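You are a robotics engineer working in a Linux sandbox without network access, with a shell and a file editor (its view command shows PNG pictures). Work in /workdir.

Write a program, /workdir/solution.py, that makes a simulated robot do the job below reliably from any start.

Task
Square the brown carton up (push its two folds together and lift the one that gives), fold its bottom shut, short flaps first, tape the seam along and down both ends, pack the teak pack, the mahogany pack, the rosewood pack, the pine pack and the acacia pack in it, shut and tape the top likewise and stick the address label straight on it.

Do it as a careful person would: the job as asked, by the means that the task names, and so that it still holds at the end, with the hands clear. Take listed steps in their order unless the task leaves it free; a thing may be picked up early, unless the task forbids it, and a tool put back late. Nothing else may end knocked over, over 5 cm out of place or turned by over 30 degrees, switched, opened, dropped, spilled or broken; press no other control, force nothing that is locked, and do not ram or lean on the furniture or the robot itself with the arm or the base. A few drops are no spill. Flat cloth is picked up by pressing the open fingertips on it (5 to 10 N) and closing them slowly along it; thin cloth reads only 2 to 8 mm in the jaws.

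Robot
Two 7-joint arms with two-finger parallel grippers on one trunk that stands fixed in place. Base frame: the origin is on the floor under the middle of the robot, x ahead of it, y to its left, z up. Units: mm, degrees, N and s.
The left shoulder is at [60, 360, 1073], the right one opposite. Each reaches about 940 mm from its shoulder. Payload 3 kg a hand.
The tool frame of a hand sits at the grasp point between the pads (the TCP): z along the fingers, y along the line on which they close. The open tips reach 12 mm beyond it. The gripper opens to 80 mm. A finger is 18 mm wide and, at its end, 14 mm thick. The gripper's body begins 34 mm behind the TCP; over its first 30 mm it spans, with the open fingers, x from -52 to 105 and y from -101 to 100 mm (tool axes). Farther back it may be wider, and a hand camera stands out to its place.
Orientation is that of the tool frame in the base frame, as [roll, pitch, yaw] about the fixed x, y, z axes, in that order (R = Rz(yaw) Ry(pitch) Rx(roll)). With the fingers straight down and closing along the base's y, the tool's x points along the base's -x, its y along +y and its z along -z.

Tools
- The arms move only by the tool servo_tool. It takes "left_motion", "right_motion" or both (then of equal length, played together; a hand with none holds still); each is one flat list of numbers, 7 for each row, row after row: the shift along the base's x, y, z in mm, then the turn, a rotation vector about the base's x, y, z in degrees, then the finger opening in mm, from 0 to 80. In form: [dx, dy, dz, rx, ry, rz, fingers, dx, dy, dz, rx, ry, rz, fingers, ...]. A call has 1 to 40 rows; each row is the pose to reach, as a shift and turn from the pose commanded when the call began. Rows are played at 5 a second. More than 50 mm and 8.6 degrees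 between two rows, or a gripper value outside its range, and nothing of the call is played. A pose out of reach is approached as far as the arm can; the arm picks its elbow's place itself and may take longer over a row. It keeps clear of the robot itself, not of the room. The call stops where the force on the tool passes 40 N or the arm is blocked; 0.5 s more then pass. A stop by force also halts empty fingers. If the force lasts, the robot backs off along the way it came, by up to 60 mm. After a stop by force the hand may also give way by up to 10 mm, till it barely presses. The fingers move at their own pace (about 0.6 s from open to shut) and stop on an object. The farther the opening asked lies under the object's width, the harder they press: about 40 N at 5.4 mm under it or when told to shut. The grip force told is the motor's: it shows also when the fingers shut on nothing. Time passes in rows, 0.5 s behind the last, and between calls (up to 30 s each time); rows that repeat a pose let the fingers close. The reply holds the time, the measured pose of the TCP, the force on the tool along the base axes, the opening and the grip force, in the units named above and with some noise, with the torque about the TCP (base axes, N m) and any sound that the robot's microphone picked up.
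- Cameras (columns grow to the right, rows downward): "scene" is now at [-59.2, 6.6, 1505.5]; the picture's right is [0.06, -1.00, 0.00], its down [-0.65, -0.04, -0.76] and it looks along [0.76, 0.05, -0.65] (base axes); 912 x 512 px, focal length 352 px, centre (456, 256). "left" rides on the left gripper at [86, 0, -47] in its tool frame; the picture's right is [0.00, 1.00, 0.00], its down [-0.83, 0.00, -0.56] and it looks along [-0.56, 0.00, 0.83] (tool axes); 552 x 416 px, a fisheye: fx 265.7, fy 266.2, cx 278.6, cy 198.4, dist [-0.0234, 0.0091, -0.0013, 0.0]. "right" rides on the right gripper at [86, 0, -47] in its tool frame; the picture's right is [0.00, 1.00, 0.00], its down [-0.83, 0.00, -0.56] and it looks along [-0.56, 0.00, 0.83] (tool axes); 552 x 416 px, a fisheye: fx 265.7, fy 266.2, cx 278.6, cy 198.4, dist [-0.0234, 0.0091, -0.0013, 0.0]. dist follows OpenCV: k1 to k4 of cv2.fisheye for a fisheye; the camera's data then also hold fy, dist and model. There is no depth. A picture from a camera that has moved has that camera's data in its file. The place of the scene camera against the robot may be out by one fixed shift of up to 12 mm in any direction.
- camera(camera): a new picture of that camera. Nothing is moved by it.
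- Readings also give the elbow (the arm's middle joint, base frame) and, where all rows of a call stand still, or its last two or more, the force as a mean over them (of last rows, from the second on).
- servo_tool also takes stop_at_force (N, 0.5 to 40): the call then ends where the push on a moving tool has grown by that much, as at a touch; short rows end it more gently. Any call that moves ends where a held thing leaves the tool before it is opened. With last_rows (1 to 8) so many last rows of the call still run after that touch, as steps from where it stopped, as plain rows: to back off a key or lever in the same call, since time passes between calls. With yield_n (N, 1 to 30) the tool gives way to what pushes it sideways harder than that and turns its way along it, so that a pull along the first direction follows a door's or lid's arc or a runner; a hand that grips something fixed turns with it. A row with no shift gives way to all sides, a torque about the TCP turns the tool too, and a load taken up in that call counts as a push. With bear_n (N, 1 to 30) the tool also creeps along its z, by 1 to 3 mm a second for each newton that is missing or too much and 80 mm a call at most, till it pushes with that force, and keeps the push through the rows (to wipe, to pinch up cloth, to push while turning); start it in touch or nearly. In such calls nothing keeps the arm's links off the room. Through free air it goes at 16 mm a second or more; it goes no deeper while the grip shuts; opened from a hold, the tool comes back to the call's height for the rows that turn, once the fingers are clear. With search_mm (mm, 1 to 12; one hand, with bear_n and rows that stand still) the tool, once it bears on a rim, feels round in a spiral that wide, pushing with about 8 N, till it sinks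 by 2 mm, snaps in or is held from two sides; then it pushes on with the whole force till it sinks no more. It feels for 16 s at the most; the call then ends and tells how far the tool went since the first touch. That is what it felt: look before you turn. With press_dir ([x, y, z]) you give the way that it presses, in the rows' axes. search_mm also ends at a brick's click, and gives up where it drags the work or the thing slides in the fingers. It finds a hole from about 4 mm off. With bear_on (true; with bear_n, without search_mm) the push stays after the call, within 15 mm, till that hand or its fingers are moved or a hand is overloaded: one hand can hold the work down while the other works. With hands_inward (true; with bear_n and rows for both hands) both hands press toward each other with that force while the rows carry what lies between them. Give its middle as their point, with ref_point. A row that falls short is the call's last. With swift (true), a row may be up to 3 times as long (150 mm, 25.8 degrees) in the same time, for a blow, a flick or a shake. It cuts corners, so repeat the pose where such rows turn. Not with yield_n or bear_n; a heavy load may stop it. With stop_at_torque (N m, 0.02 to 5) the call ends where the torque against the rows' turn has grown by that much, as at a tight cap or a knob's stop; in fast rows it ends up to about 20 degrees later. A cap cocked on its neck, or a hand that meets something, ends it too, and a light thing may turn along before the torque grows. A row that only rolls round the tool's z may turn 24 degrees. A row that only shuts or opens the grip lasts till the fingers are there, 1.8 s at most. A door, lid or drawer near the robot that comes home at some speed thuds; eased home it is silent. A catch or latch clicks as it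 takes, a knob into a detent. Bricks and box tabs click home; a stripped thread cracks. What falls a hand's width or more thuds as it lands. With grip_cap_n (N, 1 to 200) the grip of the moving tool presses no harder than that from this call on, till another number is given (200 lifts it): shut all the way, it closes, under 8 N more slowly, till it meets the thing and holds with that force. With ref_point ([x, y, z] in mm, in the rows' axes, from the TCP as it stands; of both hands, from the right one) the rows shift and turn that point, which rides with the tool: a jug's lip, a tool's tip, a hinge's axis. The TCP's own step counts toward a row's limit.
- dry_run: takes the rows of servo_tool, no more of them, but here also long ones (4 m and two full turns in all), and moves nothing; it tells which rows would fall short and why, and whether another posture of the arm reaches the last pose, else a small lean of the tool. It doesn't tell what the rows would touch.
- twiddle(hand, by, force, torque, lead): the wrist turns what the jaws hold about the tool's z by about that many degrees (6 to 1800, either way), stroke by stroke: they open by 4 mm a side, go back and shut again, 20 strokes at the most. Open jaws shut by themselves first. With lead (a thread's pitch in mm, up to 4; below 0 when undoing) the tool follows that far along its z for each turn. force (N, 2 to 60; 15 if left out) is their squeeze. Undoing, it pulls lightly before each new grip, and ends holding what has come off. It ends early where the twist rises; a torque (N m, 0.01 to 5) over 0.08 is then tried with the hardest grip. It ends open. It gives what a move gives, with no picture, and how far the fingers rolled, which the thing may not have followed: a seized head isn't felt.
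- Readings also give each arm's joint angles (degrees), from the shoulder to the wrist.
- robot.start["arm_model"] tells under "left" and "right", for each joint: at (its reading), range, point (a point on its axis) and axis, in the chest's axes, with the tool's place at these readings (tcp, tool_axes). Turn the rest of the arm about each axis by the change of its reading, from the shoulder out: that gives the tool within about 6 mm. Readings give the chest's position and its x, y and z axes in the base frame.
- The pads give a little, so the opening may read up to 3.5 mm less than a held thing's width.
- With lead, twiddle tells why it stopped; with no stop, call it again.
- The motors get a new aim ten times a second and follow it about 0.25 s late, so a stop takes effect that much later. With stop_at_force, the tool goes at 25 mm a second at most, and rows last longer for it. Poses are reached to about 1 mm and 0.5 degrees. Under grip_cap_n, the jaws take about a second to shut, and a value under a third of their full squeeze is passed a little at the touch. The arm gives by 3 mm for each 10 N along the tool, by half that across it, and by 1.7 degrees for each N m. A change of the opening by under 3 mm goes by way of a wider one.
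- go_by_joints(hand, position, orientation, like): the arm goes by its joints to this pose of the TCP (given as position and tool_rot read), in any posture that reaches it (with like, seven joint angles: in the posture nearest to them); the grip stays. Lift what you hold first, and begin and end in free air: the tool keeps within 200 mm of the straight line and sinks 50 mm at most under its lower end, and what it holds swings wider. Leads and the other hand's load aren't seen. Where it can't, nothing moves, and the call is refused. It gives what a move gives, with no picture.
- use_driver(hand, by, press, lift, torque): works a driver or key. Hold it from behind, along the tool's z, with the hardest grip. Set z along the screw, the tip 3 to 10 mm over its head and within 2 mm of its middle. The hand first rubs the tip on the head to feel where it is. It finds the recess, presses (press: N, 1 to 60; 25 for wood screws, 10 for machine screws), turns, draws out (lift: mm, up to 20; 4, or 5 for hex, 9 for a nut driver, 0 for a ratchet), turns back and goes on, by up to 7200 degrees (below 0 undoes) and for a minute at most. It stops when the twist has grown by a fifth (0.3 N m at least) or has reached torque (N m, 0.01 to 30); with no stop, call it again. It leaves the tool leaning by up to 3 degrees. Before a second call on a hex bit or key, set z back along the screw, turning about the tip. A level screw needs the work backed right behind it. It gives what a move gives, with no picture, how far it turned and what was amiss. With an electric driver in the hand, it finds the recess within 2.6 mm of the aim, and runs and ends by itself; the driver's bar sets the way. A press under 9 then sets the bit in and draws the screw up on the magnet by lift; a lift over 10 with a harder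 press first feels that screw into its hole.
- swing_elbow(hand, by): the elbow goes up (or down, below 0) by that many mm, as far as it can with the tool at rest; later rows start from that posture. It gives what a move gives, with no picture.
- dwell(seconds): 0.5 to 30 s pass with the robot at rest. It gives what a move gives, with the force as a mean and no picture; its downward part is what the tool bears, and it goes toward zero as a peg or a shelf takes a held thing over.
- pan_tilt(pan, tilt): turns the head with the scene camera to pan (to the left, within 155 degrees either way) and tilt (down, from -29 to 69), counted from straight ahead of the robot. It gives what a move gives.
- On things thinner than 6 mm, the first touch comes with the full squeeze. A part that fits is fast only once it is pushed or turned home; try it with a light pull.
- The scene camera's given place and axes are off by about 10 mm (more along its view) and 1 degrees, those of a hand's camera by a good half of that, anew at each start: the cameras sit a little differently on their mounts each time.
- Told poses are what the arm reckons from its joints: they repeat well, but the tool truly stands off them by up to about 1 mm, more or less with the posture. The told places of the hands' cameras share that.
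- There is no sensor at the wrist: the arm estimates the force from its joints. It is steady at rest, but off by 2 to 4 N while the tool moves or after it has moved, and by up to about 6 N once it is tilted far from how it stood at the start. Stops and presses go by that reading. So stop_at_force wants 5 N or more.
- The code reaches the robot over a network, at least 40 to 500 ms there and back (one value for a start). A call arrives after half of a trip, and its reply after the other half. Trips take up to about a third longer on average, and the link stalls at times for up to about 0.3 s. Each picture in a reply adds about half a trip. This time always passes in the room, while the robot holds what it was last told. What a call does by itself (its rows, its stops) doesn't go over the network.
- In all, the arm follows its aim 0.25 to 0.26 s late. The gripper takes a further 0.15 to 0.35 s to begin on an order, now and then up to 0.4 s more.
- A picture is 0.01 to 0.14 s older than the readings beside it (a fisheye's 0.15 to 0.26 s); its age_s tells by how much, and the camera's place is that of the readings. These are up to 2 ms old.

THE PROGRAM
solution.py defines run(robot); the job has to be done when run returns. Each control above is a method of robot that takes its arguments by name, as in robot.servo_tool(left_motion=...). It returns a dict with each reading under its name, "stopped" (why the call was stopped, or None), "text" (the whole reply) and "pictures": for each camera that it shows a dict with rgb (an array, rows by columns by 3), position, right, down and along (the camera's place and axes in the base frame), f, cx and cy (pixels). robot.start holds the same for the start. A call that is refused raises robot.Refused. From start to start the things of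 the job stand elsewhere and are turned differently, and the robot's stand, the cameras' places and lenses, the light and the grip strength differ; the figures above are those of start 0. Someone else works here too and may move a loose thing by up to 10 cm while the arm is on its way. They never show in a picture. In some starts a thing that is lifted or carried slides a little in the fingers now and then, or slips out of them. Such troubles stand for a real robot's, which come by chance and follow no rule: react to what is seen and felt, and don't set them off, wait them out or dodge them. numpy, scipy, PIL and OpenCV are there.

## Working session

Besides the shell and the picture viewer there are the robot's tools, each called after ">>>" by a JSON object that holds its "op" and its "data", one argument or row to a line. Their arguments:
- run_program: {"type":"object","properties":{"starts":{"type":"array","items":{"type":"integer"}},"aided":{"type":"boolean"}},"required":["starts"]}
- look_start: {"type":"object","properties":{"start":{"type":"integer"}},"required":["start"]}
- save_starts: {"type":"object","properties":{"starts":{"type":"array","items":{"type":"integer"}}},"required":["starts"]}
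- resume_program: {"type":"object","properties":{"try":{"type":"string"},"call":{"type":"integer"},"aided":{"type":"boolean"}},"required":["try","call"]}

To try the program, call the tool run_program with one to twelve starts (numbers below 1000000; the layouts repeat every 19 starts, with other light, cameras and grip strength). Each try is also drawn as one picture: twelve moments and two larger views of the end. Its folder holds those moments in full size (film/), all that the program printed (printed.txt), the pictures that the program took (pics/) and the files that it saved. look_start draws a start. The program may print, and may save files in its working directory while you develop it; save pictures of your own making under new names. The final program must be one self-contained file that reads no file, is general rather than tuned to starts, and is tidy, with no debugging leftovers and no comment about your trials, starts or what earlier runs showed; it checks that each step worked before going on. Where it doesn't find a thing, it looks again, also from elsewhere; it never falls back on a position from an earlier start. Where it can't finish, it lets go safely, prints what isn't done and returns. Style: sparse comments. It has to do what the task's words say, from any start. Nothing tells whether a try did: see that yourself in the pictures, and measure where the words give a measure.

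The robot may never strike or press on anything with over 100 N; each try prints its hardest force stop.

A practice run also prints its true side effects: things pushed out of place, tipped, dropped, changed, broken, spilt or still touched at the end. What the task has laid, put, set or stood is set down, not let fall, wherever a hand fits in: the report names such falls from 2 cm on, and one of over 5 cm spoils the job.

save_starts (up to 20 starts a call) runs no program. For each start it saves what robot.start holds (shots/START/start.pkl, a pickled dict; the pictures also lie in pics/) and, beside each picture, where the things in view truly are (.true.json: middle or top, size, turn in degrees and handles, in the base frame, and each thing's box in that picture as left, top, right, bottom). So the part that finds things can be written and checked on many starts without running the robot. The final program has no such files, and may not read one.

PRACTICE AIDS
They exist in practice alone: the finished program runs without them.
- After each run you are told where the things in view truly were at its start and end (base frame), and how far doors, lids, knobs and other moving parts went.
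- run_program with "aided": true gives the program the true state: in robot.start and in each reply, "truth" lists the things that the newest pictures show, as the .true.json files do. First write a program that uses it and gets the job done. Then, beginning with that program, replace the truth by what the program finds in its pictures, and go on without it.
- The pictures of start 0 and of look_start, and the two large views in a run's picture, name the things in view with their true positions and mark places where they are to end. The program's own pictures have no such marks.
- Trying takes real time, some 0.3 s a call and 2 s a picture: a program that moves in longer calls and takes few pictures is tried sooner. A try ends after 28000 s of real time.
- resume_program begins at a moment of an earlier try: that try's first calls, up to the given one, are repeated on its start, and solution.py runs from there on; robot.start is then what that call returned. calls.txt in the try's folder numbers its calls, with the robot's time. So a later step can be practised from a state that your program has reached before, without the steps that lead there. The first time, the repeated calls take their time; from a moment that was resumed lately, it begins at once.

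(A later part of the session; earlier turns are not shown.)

```bash
cd /workdir/dev; cat p1.py; cat p2.py
```

```text
"""Squares a flat carton, tapes its bottom shut, packs five packs, tapes the top shut and labels it."""
import collections
import contextlib
import functools
import itertools

import cv2
import numpy as np
from scipy.optimize import least_squares
from scipy.spatial.transform import Rotation as Rot

X, Y, Z = np.eye(3)
FLAT = X + Y
HANDS = ('left', 'right')
TABLE = 740.
lerp = np.interp
norm = np.linalg.norm


class Trouble(Exception):
    pass


class OutOfReach(Trouble):
    pass


def expect(holds, otherwise):
    if not holds:
        raise Trouble(otherwise)


# Geometry. A pose is (place, axes, finger opening).

def A(*v): return np.array(v, float)
def sin(d): return np.sin(np.radians(d))
def cos(d): return np.cos(np.radians(d))
def unit(v): return v / norm(v)
def rot(axis, deg): return Rot.from_rotvec(unit(axis) * np.radians(deg)).as_matrix()
def angle(Ra, Rb): return np.degrees(Rot.from_matrix(Rb @ Ra.T).magnitude())
def heading(yaw): return A(cos(yaw), sin(yaw), 0)
def bearing(v): return np.degrees(np.arctan2(v[1], v[0]))
def wrap(a, period=360): return (a + period / 2) % period - period / 2
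def ramp(v, lo, hi): return np.clip((v - lo) / (hi - lo), 0, 1)
def shifted(pose, d): return (pose[0] + d, *pose[1:])
def up(pose, h): return shifted(pose, Z * h)
def at_height(pose, z): return up(pose, max(0, z - pose[0][2]))
def turned(pose, c, Q, d=0): return c + d + Q @ (pose[0] - c), Q @ pose[1], pose[2]
def plane(o, u, v, us, vs): return o + np.asarray(us)[None, :, None] * u + np.asarray(vs)[:, None, None] * v


def frame(z, x):
    z = unit(z)
    x = unit(x - z * (x @ z))
    return np.column_stack([x, np.cross(z, x), z])


DOWN = frame(-Z, -X)


def swing_twist(R):
    k = np.cross(-Z, R[:, 2])
    swing = k / (norm(k) + 1e-12) * np.arccos(np.clip(-R[2, 2], -1, 1))
    T = DOWN.T @ Rot.from_rotvec(-swing).as_matrix() @ R
    return swing, bearing(T[:, 0])


def patch(at, yaw, half, shift=(0, 0), radius=0):
    """A rectangle on the table, grown by a radius."""
    Q = np.array([[cos(yaw), -sin(yaw)], [sin(yaw), cos(yaw)]])
    return at[:2] + Q @ shift, Q, A(*half), radius


def room(these, those):
    """The least gap between two sets of rectangles."""
    gaps = [1e3]
    for (p, P, h, a), (q, Q, k, b) in itertools.product(these, those):
        C = np.abs(P.T @ Q)
        gaps.append(max(*(np.abs((q - p) @ P) - h - C @ k), *(np.abs((q - p) @ Q) - k - C.T @ h)) - a - b)
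    return min(gaps)


# The robot

SAFE = 1080.
PARK = {'left': (A(430, 470, 1100), DOWN, 80), 'right': (A(430, -470, 1100), DOWN, 80)}


class Bot:
    def __init__(self, robot):
        self.robot, self.last = robot, dict(robot.start)
        self.aim = {h: (self.pos(h), self.ori(h), 80) for h in HANDS}
        self.shoulder = {h: self.last['chest position'] + A(*self.last['arm_model'][h]['point'][0]) @ np.array(self.last['chest axes'])
                         for h in HANDS}
        self.sounds, self.pictures = [], {}
        self.mount, self.card = {}, {}
        self.stopped = set()

    def pos(self, h): return A(*self.last[h + '_position'])
    def ori(self, h): return Rot.from_euler('xyz', self.last[h + '_tool_rot'], degrees=True).as_matrix()
    def gap(self, h): return self.last[h + '_finger_gap']
    def holds(self, h): return self.aim[h][2] == 0 and self.gap(h) > 10
    def span(self, h, p): return norm((p - self.shoulder[h])[:2])

    def give(self, h):
        """How far the hand is pushed off its aim: about 1.8 N for each mm."""
        return self.pos(h) - self.aim[h][0]

    def rest(self, h):
        self.aim[h] = self.pos(h), self.ori(h), self.aim[h][2]

    def take(self, reply):
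        self.last.update(reply)
        for line in reply['text'].split('\n'):
            if line.startswith('heard:'):
                self.sounds += line[6:].replace(',', ' ').split()
        return reply

    def roll(self, h, pose):
        """The last joint's angle at a pose, with the elbow up."""
        p, R = pose[:2]
        z, S = R[:, 2], self.shoulder[h]
        fore = unit(p - S - 100 * Z)
        for _ in range(3):
            side = unit(fore - z * (fore @ z))
            to = p - 207 * z - 88 * side - S
            d = unit(to)
            a = np.degrees(np.arccos(np.clip((to @ to + 393 ** 2 - 327 ** 2) / (786 * norm(to)), -1, 1))) - 12
            fore = d * cos(a) - unit(Z - d * d[2]) * sin(a)
        return wrap(bearing(side @ R * A(-1, 1, 1)) * (1 if h == 'right' else -1) + 45) - 45

    def between(self, h, a, b):
        """Poses from a to b as a function of 0..1, the wrist rolling the way its range allows; and the turn's size."""
        size = angle(a[1], b[1])
        if size < 40:
            v = Rot.from_matrix(b[1] @ a[1].T).as_rotvec()
            return lambda t: (a[0] + (b[0] - a[0]) * t, Rot.from_rotvec(v * t).as_matrix() @ a[1], b[2]), size
        (sa, ta), (sb, tb) = swing_twist(a[1]), swing_twist(b[1])
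        roll = (self.roll(h, b) - self.roll(h, a)) * (1 if h == 'right' else -1)
        twist = roll + wrap(tb - ta - roll)

        def at(t):
            return a[0] + (b[0] - a[0]) * t, Rot.from_rotvec(sa + (sb - sa) * t).as_matrix() @ DOWN @ rot(Z, ta + twist * t), b[2]
        return at, 12 * max(angle(at(i / 12)[1], at((i + 1) / 12)[1]) for i in range(12))

    def go(self, left=None, right=None, step=45., turn=8.2, hold=0, **options):
        """Takes each hand through its list of poses; what a pose leaves out stays as it is."""
        ways = {h: w if isinstance(w, list) else [w] for h, w in zip(HANDS, (left, right)) if w is not None}
        now = {h: self.aim[h] for h in ways}
        rows = {h: [] for h in ways}
        for k in range(max(map(len, ways.values()))):
            legs, n = {}, 1
            for h, w in ways.items():
                to = tuple(c if v is None else v for v, c in zip((*w[min(k, len(w) - 1)], None, None), now[h]))
                legs[h], size = self.between(h, now[h], to)
                n = max(n, int(np.ceil(max(norm(to[0] - now[h][0]) / step, size / turn) - 1e-6)))
                now[h] = to
            for h in ways:
                rows[h] += [legs[h]((i + 1) / n) for i in range(n)]
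        self.play({h: r + r[-1:] * hold for h, r in rows.items()}, **options)

    def play(self, rows, **options):
        self.pictures = {}
        for i in range(0, len(next(iter(rows.values()))), 40):
            motion = {}
            for h, r in rows.items():
                p0, R0, _ = self.aim[h]
                motion[h + '_motion'] = [float(v) for p, R, g in r[i:i + 40]
                                         for v in (*(p - p0), *Rot.from_matrix(R @ R0.T).as_rotvec(degrees=True), g)]
            reply = self.take(self.robot.servo_tool(**motion, **options))
            self.aim.update({h: r[i:i + 40][-1] for h, r in rows.items()})
            if reply['stopped'] or 'as far as the arm can' in reply['text']:
                for h in HANDS if reply['stopped'] else rows:
                    self.rest(h)
                    self.stopped.add(h)
                raise Trouble(reply['stopped']) if reply['stopped'] else OutOfReach('a pose is out of reach')

    def mv(self, h, *way, **options):
        self.go(**{h: list(way)}, **options)

    def both(self, pairs, **options):
        self.go(*map(list, zip(*pairs)), **options)

    def grip(self, h, opening, hold=1):
        self.mv(h, (None, None, opening), hold=hold)

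    def elbows_up(self, hands):
        for h in hands:
            with contextlib.suppress(self.robot.Refused):
                self.take(self.robot.swing_elbow(hand=h, by=300))

    def reach(self, z, **poses):
        """Brings hands up to a height, across with the elbows up, and down to their poses."""
        if any(self.aim[h][0][2] < z - 5 for h in poses):
            with contextlib.suppress(OutOfReach):
                self.go(**{h: at_height(self.aim[h], z) for h in poses})
        self.elbows_up([h for h, p in poses.items() if angle(self.aim[h][1], p[1]) > 60])
        self.go(**{h: at_height(p, z) for h, p in poses.items()})
        self.elbows_up(poses)
        for h in self.stopped & set(poses):  # After a stop, only free air shows what the robot takes for its aim.
            self.rest(h)
            self.stopped.remove(h)
        if any(p[0][2] < z for p in poses.values()):
            self.go(**poses)

    def park(self, *hands):
        poses = {h: PARK[h] for h in hands or HANDS if norm(self.aim[h][0] - PARK[h][0]) > 5}
        if poses:
            self.reach(1030, **poses)

    def shoot(self, camera):
        if camera not in self.pictures:
            picture = self.take(self.robot.camera(camera=camera))['pictures'][camera]
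            self.pictures[camera] = Cam(picture, self.mount.get(camera, np.zeros(6)), self.card.get(camera))
        return self.pictures[camera]


# Seeing

SAG = 1.5


class Cam:
    """A picture with its camera; fix corrects the mount in its own axes (mm, degrees), card is the carton's colour in it."""

    def __init__(self, pic, fix=np.zeros(6), card=None):
        self.pic, self.rgb, self.card = pic, pic['rgb'], card
        R = np.column_stack([pic['right'], pic['down'], pic['along']])
        self.eye = pic['position'] + R @ fix[:3] - Z * SAG
        self.R = R @ Rot.from_rotvec(fix[3:], degrees=True).as_matrix()
        self.f, self.c = A(pic['f'], pic.get('fy', pic['f'])), A(pic['cx'], pic['cy'])
        self.dist = pic['dist'] if pic.get('model') == 'fisheye' else None

    def clear(self):
        """Where the picture isn't taken up by the lens's rim or the open fingers."""
        h, w = self.rgb.shape[:2]
        u, v = np.meshgrid(np.arange(w) - self.c[0], np.arange(h) - self.c[1])
        return (np.hypot(u, v) < 268) & (v < 170) & ((v < 78) | (np.abs(u) < 45) | (np.abs(u) > 215)) | (self.dist is None)

    def tint(self):
        """Log brightness, red over green and green over blue, all against the carton's."""
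        r, g, b = np.moveaxis(np.log((cv2.GaussianBlur(self.rgb.astype(np.float32), (0, 0), .6) + 8) / (self.card + 8)), 2, 0)
        return (r + g + b) / 3, r - g, g - b

    def like(self, colour):
        return COLOURS[colour](*self.tint)

    def bend(self, t):
        return t * np.polyval([*self.dist[::-1], 1], t * t)

    def px(self, P):
        q = (P - self.eye) @ self.R
        if self.dist is None:
            return q[..., :2] / np.maximum(q[..., 2:], 1e-6) * self.f + self.c
        r = np.hypot(q[..., :1], q[..., 1:2]) + 1e-9
        return q[..., :2] / r * self.bend(np.arctan2(r, q[..., 2:])) * self.f + self.c

    def on(self, uv, z):
        m = (uv - self.c) / self.f
        r = np.hypot(m[..., :1], m[..., 1:]) + 1e-9
        t = np.arctan(r) if self.dist is None else r
        for _ in range(0 if self.dist is None else 5):
            t = t + r - self.bend(t)
        ray = np.concatenate([m / r * np.sin(t), np.cos(t)], -1) @ self.R.T
        return self.eye + ray * (z - self.eye[2]) / ray[..., 2:]

    def at(self, image, P):
        """The image's values at these points of the room; NaN where they are out of view."""
        uv = self.px(P).astype(np.float32)
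        uv = uv.reshape(-1, *uv.shape[-2:])
        image = np.where(self.clear if image.ndim == 2 else self.clear[..., None], image, np.nan).astype(np.float32)
        return cv2.remap(image, uv, None, cv2.INTER_LINEAR, borderValue=(np.nan,) * 4).reshape(P.shape[:-1] + image.shape[2:])


def eye_pose(eye, yaw, tilt, roll=0):
    """The hand's pose for its camera at eye; with no tilt the fingers point down and it looks 34 degrees ahead."""
    R = rot(Z, yaw) @ DOWN @ rot(X, roll) @ rot(Y, tilt)
    return eye - R @ A(86, 0, -47), R, 80


def mount_error(pics):
    """From pictures taken while the camera turned on the spot: the correction under which they agree on the table."""
    fix, level, res = np.zeros(6), TABLE + 25, 1.2
    grid = plane(A(560, pics[0]['position'][1], level), X, Y, np.arange(-20, 340, res), np.arange(-270, 270, res))
    for reach_px in (16, 5):
        cams = [Cam(p, fix) for p in pics]
        maps = [c.at(cv2.GaussianBlur(np.sqrt(c.rgb.mean(2)), (0, 0), .7), grid) for c in cams]
        pairs, m = [], 11 + reach_px
        for i, j in itertools.combinations(range(len(pics)), 2):
            mask = cv2.erode(np.isfinite(maps[i] + maps[j]).astype(np.uint8), np.ones((2 * m + 3,) * 2), borderValue=0)
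            corners = cv2.goodFeaturesToTrack(np.nan_to_num(maps[i]), 60, .01, 12, mask=mask, blockSize=7)
            found = []
            for u, v in [] if corners is None else corners[:, 0].astype(int):
                fit = cv2.matchTemplate(maps[j][v - m:v + m + 1, u - m:u + m + 1], maps[i][v - 11:v + 12, u - 11:u + 12], cv2.TM_CCOEFF_NORMED)
                _, peak, _, (a, b) = cv2.minMaxLoc(fit)
                if peak > .85 and 0 < min(a, b) and max(a, b) < 2 * reach_px:
                    near = fit[b - 1:b + 2, a - 1:a + 2].astype(float)
                    gv, gu = np.gradient(near)
                    cross = (gu[2, 1] - gu[0, 1]) / 2
                    H = np.array([[np.diff(near[1], 2)[0], cross], [cross, np.diff(near[:, 1], 2)[0]]])
                    if np.linalg.eigvalsh(H)[1] < -.01:
                        d = A(a, b) - reach_px - np.linalg.solve(H, [gu[1, 1], gv[1, 1]])
                        found.append((cams[i].px(grid[v, u]), cams[j].px(grid[v, u] + A(*d, 0) * res)))
            if found:
                pairs.append((i, j, np.array(found)))

        def misfit(x):
            cs = [Cam(p, x) for p in pics]
            return np.concatenate([(cs[i].on(uv[:, 0], level) - cs[j].on(uv[:, 1], level))[:, :2].ravel() for i, j, uv in pairs] + [x / A(10, 10, 10, 1, 1, 1)])

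        out = least_squares(misfit, fix, loss='soft_l1', f_scale=.5, x_scale=A(1, 1, 1, .1, .1, .1))
        fix = out.x
    expect(len(out.fun) > 120 and np.median(np.abs(out.fun)) < 1, "a hand camera's pictures don't agree")
    return fix


def colour_of(cams, points, share):
    """The colour at these points; share picks it by brightness."""
    seen = np.vstack([c.at(c.rgb, points).reshape(-1, 3) for c in cams])
    seen = seen[np.argsort(seen.sum(1))][:np.isfinite(seen[:, 0]).sum()]
    return np.median(seen[int(len(seen) * (share - .2)):int(len(seen) * (share + .2))], 0)


def card_by_table(cams, y):
    """A first guess at the carton's colour, from the dark table's."""
    return (colour_of(cams, plane(A(570, y, TABLE), X, Y, range(0, 320, 5), range(-450, 450, 5)), .3) + 8) * A(2.6, 2.3, 1.8) - 8


def hue(a0, b0, spread, least):
    return lambda l, a, b: np.exp(-((a - a0) ** 2 + (b - b0) ** 2) / (2 * spread ** 2)) * ramp(l, least - .35, least)


COLOURS = {
    'brown': lambda l, a, b: ramp(.5 * a + .87 * b, -.2, -.07) * ramp(b - a, -.4, -.2),
    'red': lambda l, a, b: ramp(a - b, .4, .75),
    'white': hue(-.19, -.26, .1, -.05),
    'teak': hue(.15, .26, .11, -.8), 'mahogany': hue(.46, .02, .14, -1), 'rosewood': hue(.19, -.38, .13, -1.2),
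    'pine': hue(-.11, -.04, .06, -.1), 'acacia': hue(-.01, .05, .065, -.4),
}


class Part:
    """A block or disc of one colour in its thing's axes, given by sections: their heights above the table and sideways shifts."""

    def __init__(self, colour, at, size, heights, shifts=0, disc=False, solid=False):
        self.colour, self.at, self.half, self.disc = colour, A(*at), A(*size) / 2, disc
        self.sections = [A(0, shift, TABLE + z) for z, shift in np.broadcast(heights, shifts)]
        ring = [heading(t)[:2] for t in range(0, 360, 15)] if disc else itertools.product((-1, 1), repeat=2)
        self.corners = np.array([A(*(self.at + self.half * k), 0) + section for k in ring for section in self.sections + [Z * TABLE] * solid])

    def depth(self, u, v):
        """How far points lie within a section."""
        u, v = np.abs(u - self.at[0]), np.abs(v - self.at[1])
        return self.half[0] - np.hypot(u, v) if self.disc else np.minimum(self.half[0] - u, self.half[1] - v)

    def outline(self, eye):
        """Points of the outline as seen from the eye, and the edge's outward direction at each."""
        rays = self.corners - eye
        hull = self.corners[cv2.convexHull((rays[:, :2] / rays[:, 2:]).astype(np.float32), returnPoints=False)[:, 0]]
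        points, outs = [], []
        for p, q in zip(hull, np.roll(hull, -1, 0)):
            out = unit(np.cross(q - p, p - eye))
            for point in np.linspace(p, q, int(norm(q - p) / 7) + 2)[1:-1]:
                points.append(point)
                outs.append(out * np.sign(out @ (p - self.corners.mean(0))))
        return np.array(points), np.array(outs)


def search(cams, parts, at, within, yaws, res=3.):
    """The place and turn at which every part's sections best show its colour; and how well, up to 1."""
    n = int(max(norm(np.abs(p.at) + p.half) + np.abs(p.sections)[:, 1].max() for p in parts) / res) + 6
    xs, ys = (np.arange(-int(w / res) - n, int(w / res) + n + 1) * res for w in np.broadcast_to(within, 2))
    maps = [[np.dstack([c.at(c.like(p.colour), plane(A(at[0], at[1], s[2]), X, Y, xs, ys)) for c in cams]) for s in p.sections] for p in parts]

    @functools.cache
    def hull(k, shifts):
        seen = np.min([np.roll(m, shift, (1, 0)) for m, shift in zip(maps[k], shifts)], 0)
        count = np.isfinite(seen).sum(2)
        return np.where(count, np.nansum(seen, 2) / np.maximum(count, 1), .3).astype(np.float32)

    u, v = np.meshgrid(*[np.arange(-n, n + 1) * res] * 2)
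    top = (-1, None, None)
    for yaw in yaws:
        scores = []
        for k, p in enumerate(parts):
            d = p.depth(u * cos(yaw) + v * sin(yaw), v * cos(yaw) - u * sin(yaw))
            inside, ring = (d > 1) & (d < 30), (d < -1) & (d > -14)
            shifts = tuple((round(s[1] * sin(yaw) / res), round(-s[1] * cos(yaw) / res)) for s in p.sections)
            scores.append(cv2.matchTemplate(hull(k, shifts), (inside / inside.sum() - ring / ring.sum()).astype(np.float32), cv2.TM_CCORR))
        _, score, _, (i, j) = cv2.minMaxLoc((np.min(scores, 0) + np.mean(scores, 0)) / 2)
        top = max(top, (score, A(at[0] + xs[i + n], at[1] + ys[j + n], TABLE), yaw), key=lambda b: b[0])
    return top


def refine(cams, parts, at, yaw):
    """Draws the parts' outlines onto the edges in the pictures; also tells the share of the outline that fits."""
    maps = [(c, p, np.dstack([cv2.GaussianBlur(c.rgb.astype(np.float32), (0, 0), .7), c.like(p.colour)])) for c in cams for p in parts]
    for within in (9, 5, 3):
        Q, steps = rot(Z, yaw), np.arange(-2 * within - 6, 2 * within + 7) / 2
        rows, total = [], 0
        for c, p, image in maps:
            points, outs = (v @ Q.T for v in p.outline((c.eye - at * FLAT) @ Q))
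            pixel = norm(points + at * FLAT - c.eye, axis=1) / c.f[0]
            across = c.at(image, (points + at * FLAT)[:, None] + outs[:, None] * (pixel[:, None] * steps)[..., None])
            for point, out, size, line in zip(points, outs, pixel, across):
                if np.isfinite(line).all():
                    total += 1
                    slope, fall = norm(line[2:, :3] - line[:-2, :3], axis=1), line[:-12, 3] - line[12:, 3]
                    k = np.argmax(slope[5:-5] * fall)
                    if fall[k] > .35:
                        weight = np.maximum(slope[k + 3:k + 8] - slope[k + 5] / 2, 1e-6)
                        rows.append(A(*out[:2], np.cross(point, out)[2] * np.pi / 180, weight @ steps[k + 4:k + 9] / weight.sum() * size) / size)
        if len(rows) < 12:
            return at, yaw, 0.
        rows = np.array(rows)
        fit = least_squares(lambda x: np.r_[rows[:, :3] @ x - rows[:, 3], x / 10], np.zeros(3), loss='cauchy', f_scale=within / 5)
        at, yaw = at + A(*fit.x[:2], 0), yaw + fit.x[2]
    return at, yaw, (np.abs(fit.fun[:-3]) < 1.5).sum() / total


Look = collections.namedtuple('Look', 'shapes yaws least')
Found = collections.namedtuple('Found', 'at yaw shape score')


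def find(cams, look, at, within):
    """A thing's place on the table, its turn and which of its shapes it has; or None."""
    rough = sorted(((*search(cams, parts, at, within, look.yaws), shape) for shape, parts in look.shapes.items()), key=lambda r: -r[0])
    top, found = .35, None
    for score, at, yaw, shape in rough[:3]:
        if score > max(look.least, rough[0][0] - .12):
            at, yaw, fit = refine(cams, look.shapes[shape], at, yaw)
            if fit > top:
                top, found = fit, Found(at, yaw, shape, score)
    return found


def best(finds):
    return max(filter(None, finds), key=lambda found: found.score, default=None)
```

```bash
cd /workdir/dev; sed -n 1,400p p3.py
```

```text
# The things

WOODS = ('teak', 'mahogany', 'rosewood', 'pine', 'acacia')
LONG, WIDE, CARD = 121.5, 87., 1.75
BASE = LONG + CARD, WIDE + CARD
BOTTOM_UP, UPRIGHT = 183., 98.2
PACK, FLOOR, FEEDER, HUB = 28., 3.5, 75., 54.5
LABEL = 114.6, 76.6
LOOKS = {
    'tape gun': Look({'lying': [Part('red', (-89, -17.5), (130, 22), (16, 42)), Part('red', (35.5, 9.5), (76, 76), HUB, disc=True)]}, range(-180, 180, 5), .5),
    'label': Look({'fed': [Part('white', (0, 0), LABEL, FEEDER)]}, range(-90, 90, 5), .62),
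    **{wood: Look({'lying': [Part(colour, (u, 0), (size, 46), PACK, solid=True) for colour, u, size in ((wood, -35.5, 25), ('white', 0, 47), (wood, 35.5, 25))]},
                  range(-90, 90, 8), .4) for wood in WOODS},
}


def lying(*angles):
    """The unfolded carton on its side, opened by so many degrees."""
    return Look({t: [Part('brown', (0, 0), (273, 240 - 6 * cos(t) + 7 * sin(t)), A(.5, 7, 0, 7) + 170 * sin(t) * A(0, 0, 1, 1), 85 * cos(t) * A(1, 1, -1, -1))]
                 for t in angles}, range(-48, 49, 3), .35)


def footprint(name, at, yaw):
    if name == 'tape gun':
        return [patch(at, yaw, (0, 0), (36, 11), 56), patch(at, yaw, (48, 42), (106, -22)), patch(at, yaw, (72, 12), (-84, -17))]
    return [patch(at, yaw, (71, 60), (14, 0)) if name == 'label' else patch(at, yaw, (48, 23))]


class Box:
    """A standing carton: its middle on the table, s along the seam, n across it, its upper creases at rim."""

    def __init__(self, c, yaw, hinge):
        self.c, self.yaw, self.hinge = A(c[0], c[1], TABLE), yaw, hinge
        self.s, self.n = heading(yaw), heading(yaw - 90)
        self.rim = self.c + Z * hinge
        self.top = self.rim + Z * 5.3
        self.base = [patch(self.c, yaw, BASE)]

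    def facing(self, yaw):
        return Box(self.c, yaw + wrap(self.yaw - yaw, 180), self.hinge)


def seam_hold(box, h):
    """A fingertip on each long flap, at the seam's near end."""
    R = frame(-Z * cos(35) - box.s * sin(35), box.s)
    return box.top + box.s * 95 + Z * h - R @ A(9, 0, 12), R, 80


def side_hold(box, h, out=0):
    R = frame(-Z * cos(40) - box.n * sin(40), box.n)
    return box.top + box.n * (58 + out) - box.s * 10 + Z * h - R @ A(9, 0, 12), R, 60


def at_fold(tip, e, side, tilt, ahead, opening):
    R = frame(-Z * cos(tilt) - side * e * sin(tilt), side * e)
    return tip + np.cross(e, Z) * ahead - R @ A(-9, 0, 12), R, opening


def gun_grip(u, w, at, opening=0):
    """The hand on the gun's handle, pitched so that the handle's end bears on the camera and can't sag."""
    return at, frame(np.cross(u, w) * cos(19) + u * sin(19), -u), opening


def gun_pick(at, yaw):
    u, w = heading(yaw), heading(yaw - 90)
    return gun_grip(u, w, at + Z * 29 - u * 38 + w * 17, 50)


def label_grip(tip, u, pitch, side, skew, opening=0):
    R = frame(u * cos(pitch) - Z * sin(pitch), side * np.cross(Z, u)) @ rot(Y, skew)
    return tip - R[:, 2] * 12, R, opening


# The job

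NEAR = 780.
SEAM = 184.


class Job:
    def __init__(self, robot):
        self.b = Bot(robot)
        self.seen, self.middle = {}, 0.
        self.carton = self.box = self.place = self.gun_home = self.gun_rest = None

    def steps(self):
        def seal(end, bend):
            return [(f"fold the {end}'s short flaps", self.fold_short, *bend),
                    ('turn the carton', self.swing, SEAM - 180),
                    (f"fold the {end}'s long flaps", self.fold_long),
                    (f"tape the {end}'s seam and one end", self.tape, True),
                    ('turn the carton round', self.spin, SEAM + 180),
                    (f"tape the {end}'s other end", self.tape, False)]

        return [('find the things', self.take_stock),
                ('square the carton', self.square),
                ('stand it bottom up', self.stand_up),
                *seal('bottom', (160, 0, 4)),
                ('turn the carton', self.spin, 270),
                ('lay it on its side', self.lay_down),
                ('stand it upright', self.set_upright),
                *[(f'pack the {wood} pack', self.pack, wood) for wood in WOODS],
                ('bring the carton to the middle', self.centre),
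                *seal('top', (141, 9, 25)),
                ('stick the label on', self.label),
                ('put the tape gun back', self.tidy)]

    def attempt(self, step, *arguments):
        """Tries a step a few times; tells what went wrong last, or None."""
        for _ in range(4):
            try:
                return step(*arguments)
            except (Trouble, self.b.robot.Refused) as trouble:
                why = str(trouble)
                self.withdraw()
        return why

    def withdraw(self):
        """Sets down what the hands hold and brings them up clear."""
        b = self.b
        quietly = contextlib.suppress(Trouble, b.robot.Refused)
        apart = (b.aim['left'][0] - b.aim['right'][0]) * FLAT
        if norm(apart) < 330 and all(b.aim[h][2] for h in HANDS):
            with quietly:
                b.go(*[shifted(b.aim[h], unit(apart) * k * 18) for h, k in zip(HANDS, (1, -1))], step=10)
        for h in HANDS:
            with quietly:
                if b.holds(h):
                    b.mv(h, up(b.aim[h], TABLE + 24 - b.aim[h][0][2]), stop_at_force=10)
            with quietly:
                if b.aim[h][2] == 0:
                    b.grip(h, 58)
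            with quietly:
                b.mv(h, at_height(b.aim[h], 1030), step=25)
        with quietly:
            b.park()

    # Finding

    def take_stock(self):
        """Calibrates the hands' cameras, takes the carton as the measure of colour and finds everything."""
        b = self.b
        b.park()
        scene = b.shoot('scene')
        scene.card = card_by_table([scene], 0)
        flat = find([scene], lying(2), A(720, 0), (170, 450))
        self.middle = flat.at[1] + 25 if flat else 0.
        pics = {h: [] for h in HANDS}
        for yaw, *lean in ((0, 2), (0, 48), (70, 28), (0, 28, 25), (0, 28, -25), (-70, 28)):
            b.go(*[eye_pose(A(610, self.middle + k * 290, 1070), yaw * k, *lean) for k in (1, -1)], hold=1)
            for h in HANDS:
                pics[h].append(b.shoot(h).pic)

        def cams(h): return [Cam(p, b.mount[h], b.card.get(h)) for p in pics[h]]

        for h in HANDS:
            b.mount[h] = mount_error(pics[h])
            b.card[h] = card_by_table(cams(h), self.middle)
        flat = find(cams('left') + cams('right'), lying(2), A(720, self.middle), (170, 300))
        expect(flat, 'the flat carton is nowhere to be seen')
        self.carton = flat.at
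        for h in HANDS:
            b.card[h] = colour_of(cams(h), plane(flat.at + Z * 10, heading(flat.yaw), heading(flat.yaw + 90), range(-110, 111, 5), range(-170, 171, 5)), .7)
        views = {h: cams(h) for h in HANDS}
        for name, look in LOOKS.items():
            found = best(find(views[h], look, A(755, self.middle + k * 330), (215, 390)) for h, k in zip(HANDS, (1, -1)))
            self.seen[name] = (found if found and found.score > .55 else self.survey(look))[:2]
        self.gun_home = self.seen['tape gun'][0]

    def survey(self, look):
        """Searches the whole table from several places."""
        b, found = self.b, None
        for x, y, yaw in ((600, 270, 0), (680, 170, 0), (620, 430, -30)):
            b.reach(SAFE, **{h: eye_pose(A(x, self.middle + k * y, 1130), yaw * k, 0) for h, k in zip(HANDS, (1, -1))})
            found = best([found] + [find([b.shoot(h)], look, A(745, self.middle), (235, 720)) for h in HANDS])
            if found and found.score > .55:
                break
        expect(found, 'it is nowhere to be seen')
        return found

    def locate(self, name, hover, z):
        """Looks at a thing from the poses that hover gives for it, till it is where the hands came to see it."""
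        b = self.b
        for _ in range(5):
            at, yaw = self.seen[name]
            poses = hover(at, yaw)
            b.reach(z, **poses)
            found = find([b.shoot(h) for h in poses], LOOKS[name], at, 130)
            self.seen[name] = (found or self.survey(LOOKS[name]))[:2]
            if found and norm(found.at - at) < 15 and abs(wrap(found.yaw - yaw, 180)) < 15:
                return found[:2]
        raise Trouble(f"the {name} can't be made out")

    def see_carton(self, look, at, z):
        """Looks at the carton from both sides, till it is where the hands came to see it."""
        b = self.b
        for _ in range(4):
            eyes = [A(at[0] - 130, at[1] + k * 250, SAFE + 45) for k in (1, -1)]
            poses = {h: eye_pose(eye, bearing(at - eye), -5) for h, eye in zip(HANDS, eyes)}
            if any(norm(b.aim[h][0] - poses[h][0]) > 40 for h in HANDS):
                b.reach(z, **poses)
            found = find([b.shoot(h) for h in HANDS], look, at, 130)
            if found and norm(found.at - at) < 40:
                return found
            at = (found or self.survey(look)).at
        raise Trouble("the carton can't be made out")

    def see_box(self, half=BASE):
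        """Measures the standing carton; its yaw is the one nearest to what was expected."""
        box = self.box
        shapes = {flaps: [Part('brown', (0, 0), 2 * A(*half), (1, box.hinge + flaps))] for flaps in (3, 85)}
        found = self.see_carton(Look(shapes, range(0, 180, 4), .22), box.c, box.rim[2] + 130)
        self.box = Box(found.at, found.yaw, box.hinge).facing(box.yaw)
        return self.box

    def others(self, *but):
        return [p for name, pose in self.seen.items() if name not in but for p in footprint(name, *pose)]

    def choose_place(self, turns=range(0, 180, 20)):
        """The place nearest the robot's middle where the carton has room to turn."""
        at, yaw = self.seen['tape gun']
        others = self.others() + footprint('tape gun', at + self.gun_shift(at, yaw, []), yaw)

        def cost(c):
            free = room([patch(c, turn, BASE) for turn in turns], others)
            return abs(c[1] + 20) / 10 + (675 - c[0]) / 3 + max(0, 30 - free) + 3 * max(0, 12 - free)
        self.place = min((A(x, y, TABLE) for x in (660, 675) for y in range(-170, 171, 10)), key=cost)

    # Setting the carton up

    def square(self):
        for _ in range(5):
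            at, yaw, t, _ = self.see_carton(lying(*range(2, 24, 2), *range(25, 80, 6), *range(80, 101, 4)), self.carton, 960)
            self.carton, e = at, heading(yaw + 90)
            if t > 82:
                return
            if t < 5:
                self.squeeze_folds(at + e * 85 * cos(t), yaw)
            else:
                self.lift_fold(at + e * 85 * cos(t), yaw, t)
        raise Trouble("the carton doesn't stay square")

    def finger_room(self, at, yaw, openings):
        """Where along a fold's wall, and how far apart, the fingers find room."""
        def cost(choice):
            ahead, opening = choice
            return max(0, 15 - room([patch(at, yaw, (opening / 2 + 20, 17), (ahead, 0))], self.others())) + (abs(ahead) - opening) / 20
        return min(((a, g) for g in openings for a in range(-36, 37, 6) if abs(a) + g / 2 < 38), key=cost)

    def squeeze_folds(self, o, yaw):
        """Pushes the folds together till the right one rises; o is the middle of the wall that lies on the table."""
        b, e = self.b, heading(yaw + 90)
        left, right = self.finger_room(o + e * 143, yaw, (2, 30, 60)), self.finger_room(o - e * 302, yaw, (2, 30))

        def hands(t, pre, right_pre=None):
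            shift, tilt = 170 * (cos(2) - cos(t)), lerp(t, [40, 66], [5, 22])
            return (at_fold(o + e * (120 + 3.5 * sin(t) - shift - pre) + Z * (1.3 + 18 * sin(tilt) + 2.5 * ramp(t, 22, 38)), e, 1, tilt, *left),
                    at_fold(o + e * (-121.5 - 170 * cos(t) - shift + (pre if right_pre is None else right_pre)) + Z * (170 * sin(t) - 1), e, -1, -12, *right))

        b.reach(900, **{h: up(p, 60) for h, p in zip(HANDS, hands(2, -7))})
        b.go(*hands(2, -7), step=8)
        expect(max(b.give(h)[2] for h in HANDS) < 4, "the fingers don't reach the table")
        b.go(*hands(2, 16), step=4, hold=2)
        expect((b.give('left') - b.give('right')) @ e > 12, "the folds aren't between the hands")
        b.both([hands(t, lerp(t, [4, 10, 22], [16, 9, 3])) for t in (3, 4, 5, 6, 7, 8, 10, 12, *range(15, 67, 3))], hold=1)
        b.robot.dwell(seconds=6)
        b.both([hands(t, lerp(t, [12, 30], [-8, 0]), 0) for t in range(62, 9, -4)] + [[up(p, z) for p in hands(10, -8, -6)] for z in (0, 70)])

    def lift_fold(self, o, yaw, rest):
        """Lifts the right fold far past square, since the card springs back."""
        b, f, e, first = self.b, heading(yaw), heading(yaw + 90), min(rest - 1, 25)
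        fingers = self.finger_room(o + e * 143, yaw, (2, 30, 60))
        ahead, _ = self.finger_room(o - e * (145 + 170 * cos(first)), yaw, [0])

        def foot(t): return -120 - 170 * (cos(first) - cos(min(t, 75)))

        def left(t, pre):
            rise = lerp(t, [25, 75], [0, 12])
            tilt = max(5 + rise, t - 40)
            return at_fold(o + e * (foot(t) + 240 * cos(rise) + 3.5 * sin(t + rise) - pre - 4 * sin(tilt)) + Z * (3 + 240 * sin(rise)), e, 1, tilt, *fingers)

        def corner(at, t, rock, pre, down):
            u, v, wall = e * cos(rock) + Z * sin(rock), Z * cos(rock) - e * sin(rock), t + rock
            R = frame(-v * cos(12) + u * sin(12), -f)
            touch = -3.5 * sin(wall) + (9 - 3.5 * cos(wall)) * .21 if wall < 78 else max((9 * cos(wall) - 3.5) / sin(wall), -9.2)
            return o + f * ahead + e * (at - 170 * cos(t)) + Z * (3.5 + 170 * sin(t)) + u * (touch + pre) - v * (9 + down) - R @ A(0, -30, 12), R, 60

        def right(t, pre=1., down=None):
            return corner(foot(t), t, lerp(t, [25, 75, 88, 100], [0, 12, 12, 0]), pre, lerp(t, [75, 88, 110, 130], [1, 7, 5, 3]) if down is None else down)

        way = [corner(-120, t, 0, -8, 0) for t in np.linspace(rest - 1, first, 1 + int((rest - first) / 4))]
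        b.reach(930, right=up(way[0], 45), left=up(left(first, -8), 40 + 170 * sin(rest)))
        b.mv('right', *way, step=9)
        b.mv('left', up(left(first, -8), 30))
        b.mv('left', left(first, -8), step=8)
        b.go(left(first, 4), right(first, 4), step=6, hold=1)
        expect((b.give('left') - b.give('right')) @ e > 2.5, "the folds aren't between the hands")
        b.both([(left(t, pre), right(t, pre)) for t in np.linspace(first, 88, 28)[1:] for pre in [lerp(t, [6, 12, 25, 80, 92], [4, 6, 3, 2.5, 1])]], hold=1)
        b.go([shifted(b.aim['left'], e * a + Z * z) for a, z in ((0, -15), (8, -20), (25, -15), (50, 30), (150, 160))],
             [right(t) for t in (90, 93, 96, 100, 100)], step=12)
        b.mv('right', *map(right, np.arange(100, 133, 2.5)), hold=2)
        b.robot.dwell(seconds=15)
        off = shifted(right(100, -2, -2), Z * 4 - e * 30)
        b.mv('right', *[right(t, -2, -2) for t in range(130, 100, -5)], off)
        b.mv('right', shifted(off, e * 70), step=8, hold=1)
        b.mv('right', shifted(off, e * 55), shifted(off, e * 55 + Z * 80))
        self.carton = o + e * (foot(90) + 124)

    def roll(self, middle, yaw, grip, to):
        """Takes the carton by its end walls and turns it a quarter away from the robot; middle and to are the walls'."""
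        b, s, n = self.b, heading(yaw), heading(yaw - 90)

        def hands(pre, Q=np.eye(3), d=0):
            poses = []
            for k in (1, -1):
                R = frame(-s * k * cos(25) + n * sin(25), -n)
                poses.append(turned((middle + grip + s * k * (123.5 - pre) - R @ A(9, 0, 12), R, 10), middle, Q, d))
            return poses

        def held():
            expect((b.give('left') - b.give('right')) @ unit(b.pos('left') - b.pos('right')) > 7, "the carton isn't between the hands")

        b.reach(1000, **{h: up(p, 45) for h, p in zip(HANDS, hands(-40))})
        b.go(*hands(-15), step=20)
        b.go(*hands(7), step=6, hold=2)
        held()
        way = []
        for a in (0, 5, 15, 30, 45, 60, 75, 85, 90):
            z = lerp(a, [0, 15, 45, 75, 90], [max(860, middle[2] + 20), 905, 935, max(900, to[2] + 35), to[2] + 15])
            k = ramp(a, 15, 85)
            way.append(hands(7, rot(Z, (90 - yaw) * k) @ rot(s, a), (to - middle) * FLAT * k + Z * (z - middle[2])))
        b.both(way, hold=1)
        held()
        Q = rot(Z, 90 - yaw) @ rot(s, 90)
        b.go(*hands(7, Q, to - middle - Z), step=5, hold=1)
        b.go(*hands(-8, Q, to - middle - Z), step=5)
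        b.go(*[[p, at_height(p, 1000)] for p in hands(-40, Q, to - middle + Z * 30)])

    def stand_up(self):
        at, yaw, _, _ = self.see_carton(lying(88, 92), self.carton, 1000)
        self.choose_place()
        self.roll(at + Z * 88.5, yaw + 90, Z * 67, self.place + Z * 137)
        self.box = Box(self.place, 90, BOTTOM_UP)

    def lay_down(self):
        box = self.see_box().facing(90)
        self.roll(box.c + Z * 135, box.yaw, Z * 21 - box.n * 10, self.place + X * 42 + Z * 88.5)
        self.box = Box(self.place, 90, 2 * WIDE)

    def set_upright(self):
        box = self.see_box((BASE[0], 94.5)).facing(90)
        self.roll(box.c + box.n * 42 + Z * 88.5, box.yaw, Z * 67 - box.n * 35, self.place + Z * 53.3)
        self.box = Box(self.place, 90, UPRIGHT)

    # Turning it

    def swing(self, yaw, to=None):
        """Turns and slides the open carton by its near long flap."""
        b, to = self.b, self.place if to is None else to
        for _ in range(4):
            box = self.see_box().facing((90 + yaw) / 2)
            if norm(box.c - to) < 8 and abs(box.yaw - yaw) < 5:
                return
            pinch = box.rim - box.n * WIDE + Z * 70, frame(-Z, box.s), 44
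            b.reach(pinch[0][2] + 60, left=up(pinch, 40), right=PARK['right'])
            b.mv('left', pinch, step=10)
            b.grip('left', 0)
            expect(b.gap('left') > 1, "the flap isn't between the fingers")
            n = int(max(abs(yaw - box.yaw) / 4.5, norm(to - box.c) / 12)) + 2
            b.mv('left', *[turned(up(pinch, 1), box.c, rot(Z, (yaw - box.yaw) * t), (to - box.c) * t)[:2] for t in np.linspace(0, 1, n)], hold=1)
            b.grip('left', 44)
            b.mv('left', up(b.aim['left'], 60))
            self.box = Box(to, yaw, box.hinge)
        raise Trouble("the carton doesn't follow the hand")

    def centre(self):
        self.choose_place()
        self.swing(90)

    def spin(self, yaw):
        """Turns the shut carton between both hands, by one pair of walls after the other."""
        b, first = self.b, 45 - 1.6 * bearing(self.place)
        for _ in range(3):
            box = self.see_box()
            if norm(box.c - self.place) < 15 and abs(yaw - box.yaw) < 5:
                return
            while abs(yaw - box.yaw) + norm(box.c - self.place) > 1e-3:
                quarters = int(np.floor((box.yaw - first + 1) / 90))
                side = box.yaw - 90 * quarters
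                turn = min(yaw - box.yaw, first + 90 - side)

                def hands(pre, t=0., lift=0):
                    poses = []
                    for n in (heading(side), -heading(side)):
                        R = frame(-Z * cos(8) - n * sin(8), n)
                        pose = box.top + n * (BASE[quarters % 2] - pre) + Z * (lift - 24) - R @ A(-9, 0, 12), R, 70
                        poses.append(turned(pose, box.c, rot(Z, turn * t), (self.place - box.c) * t))
                    return poses
```

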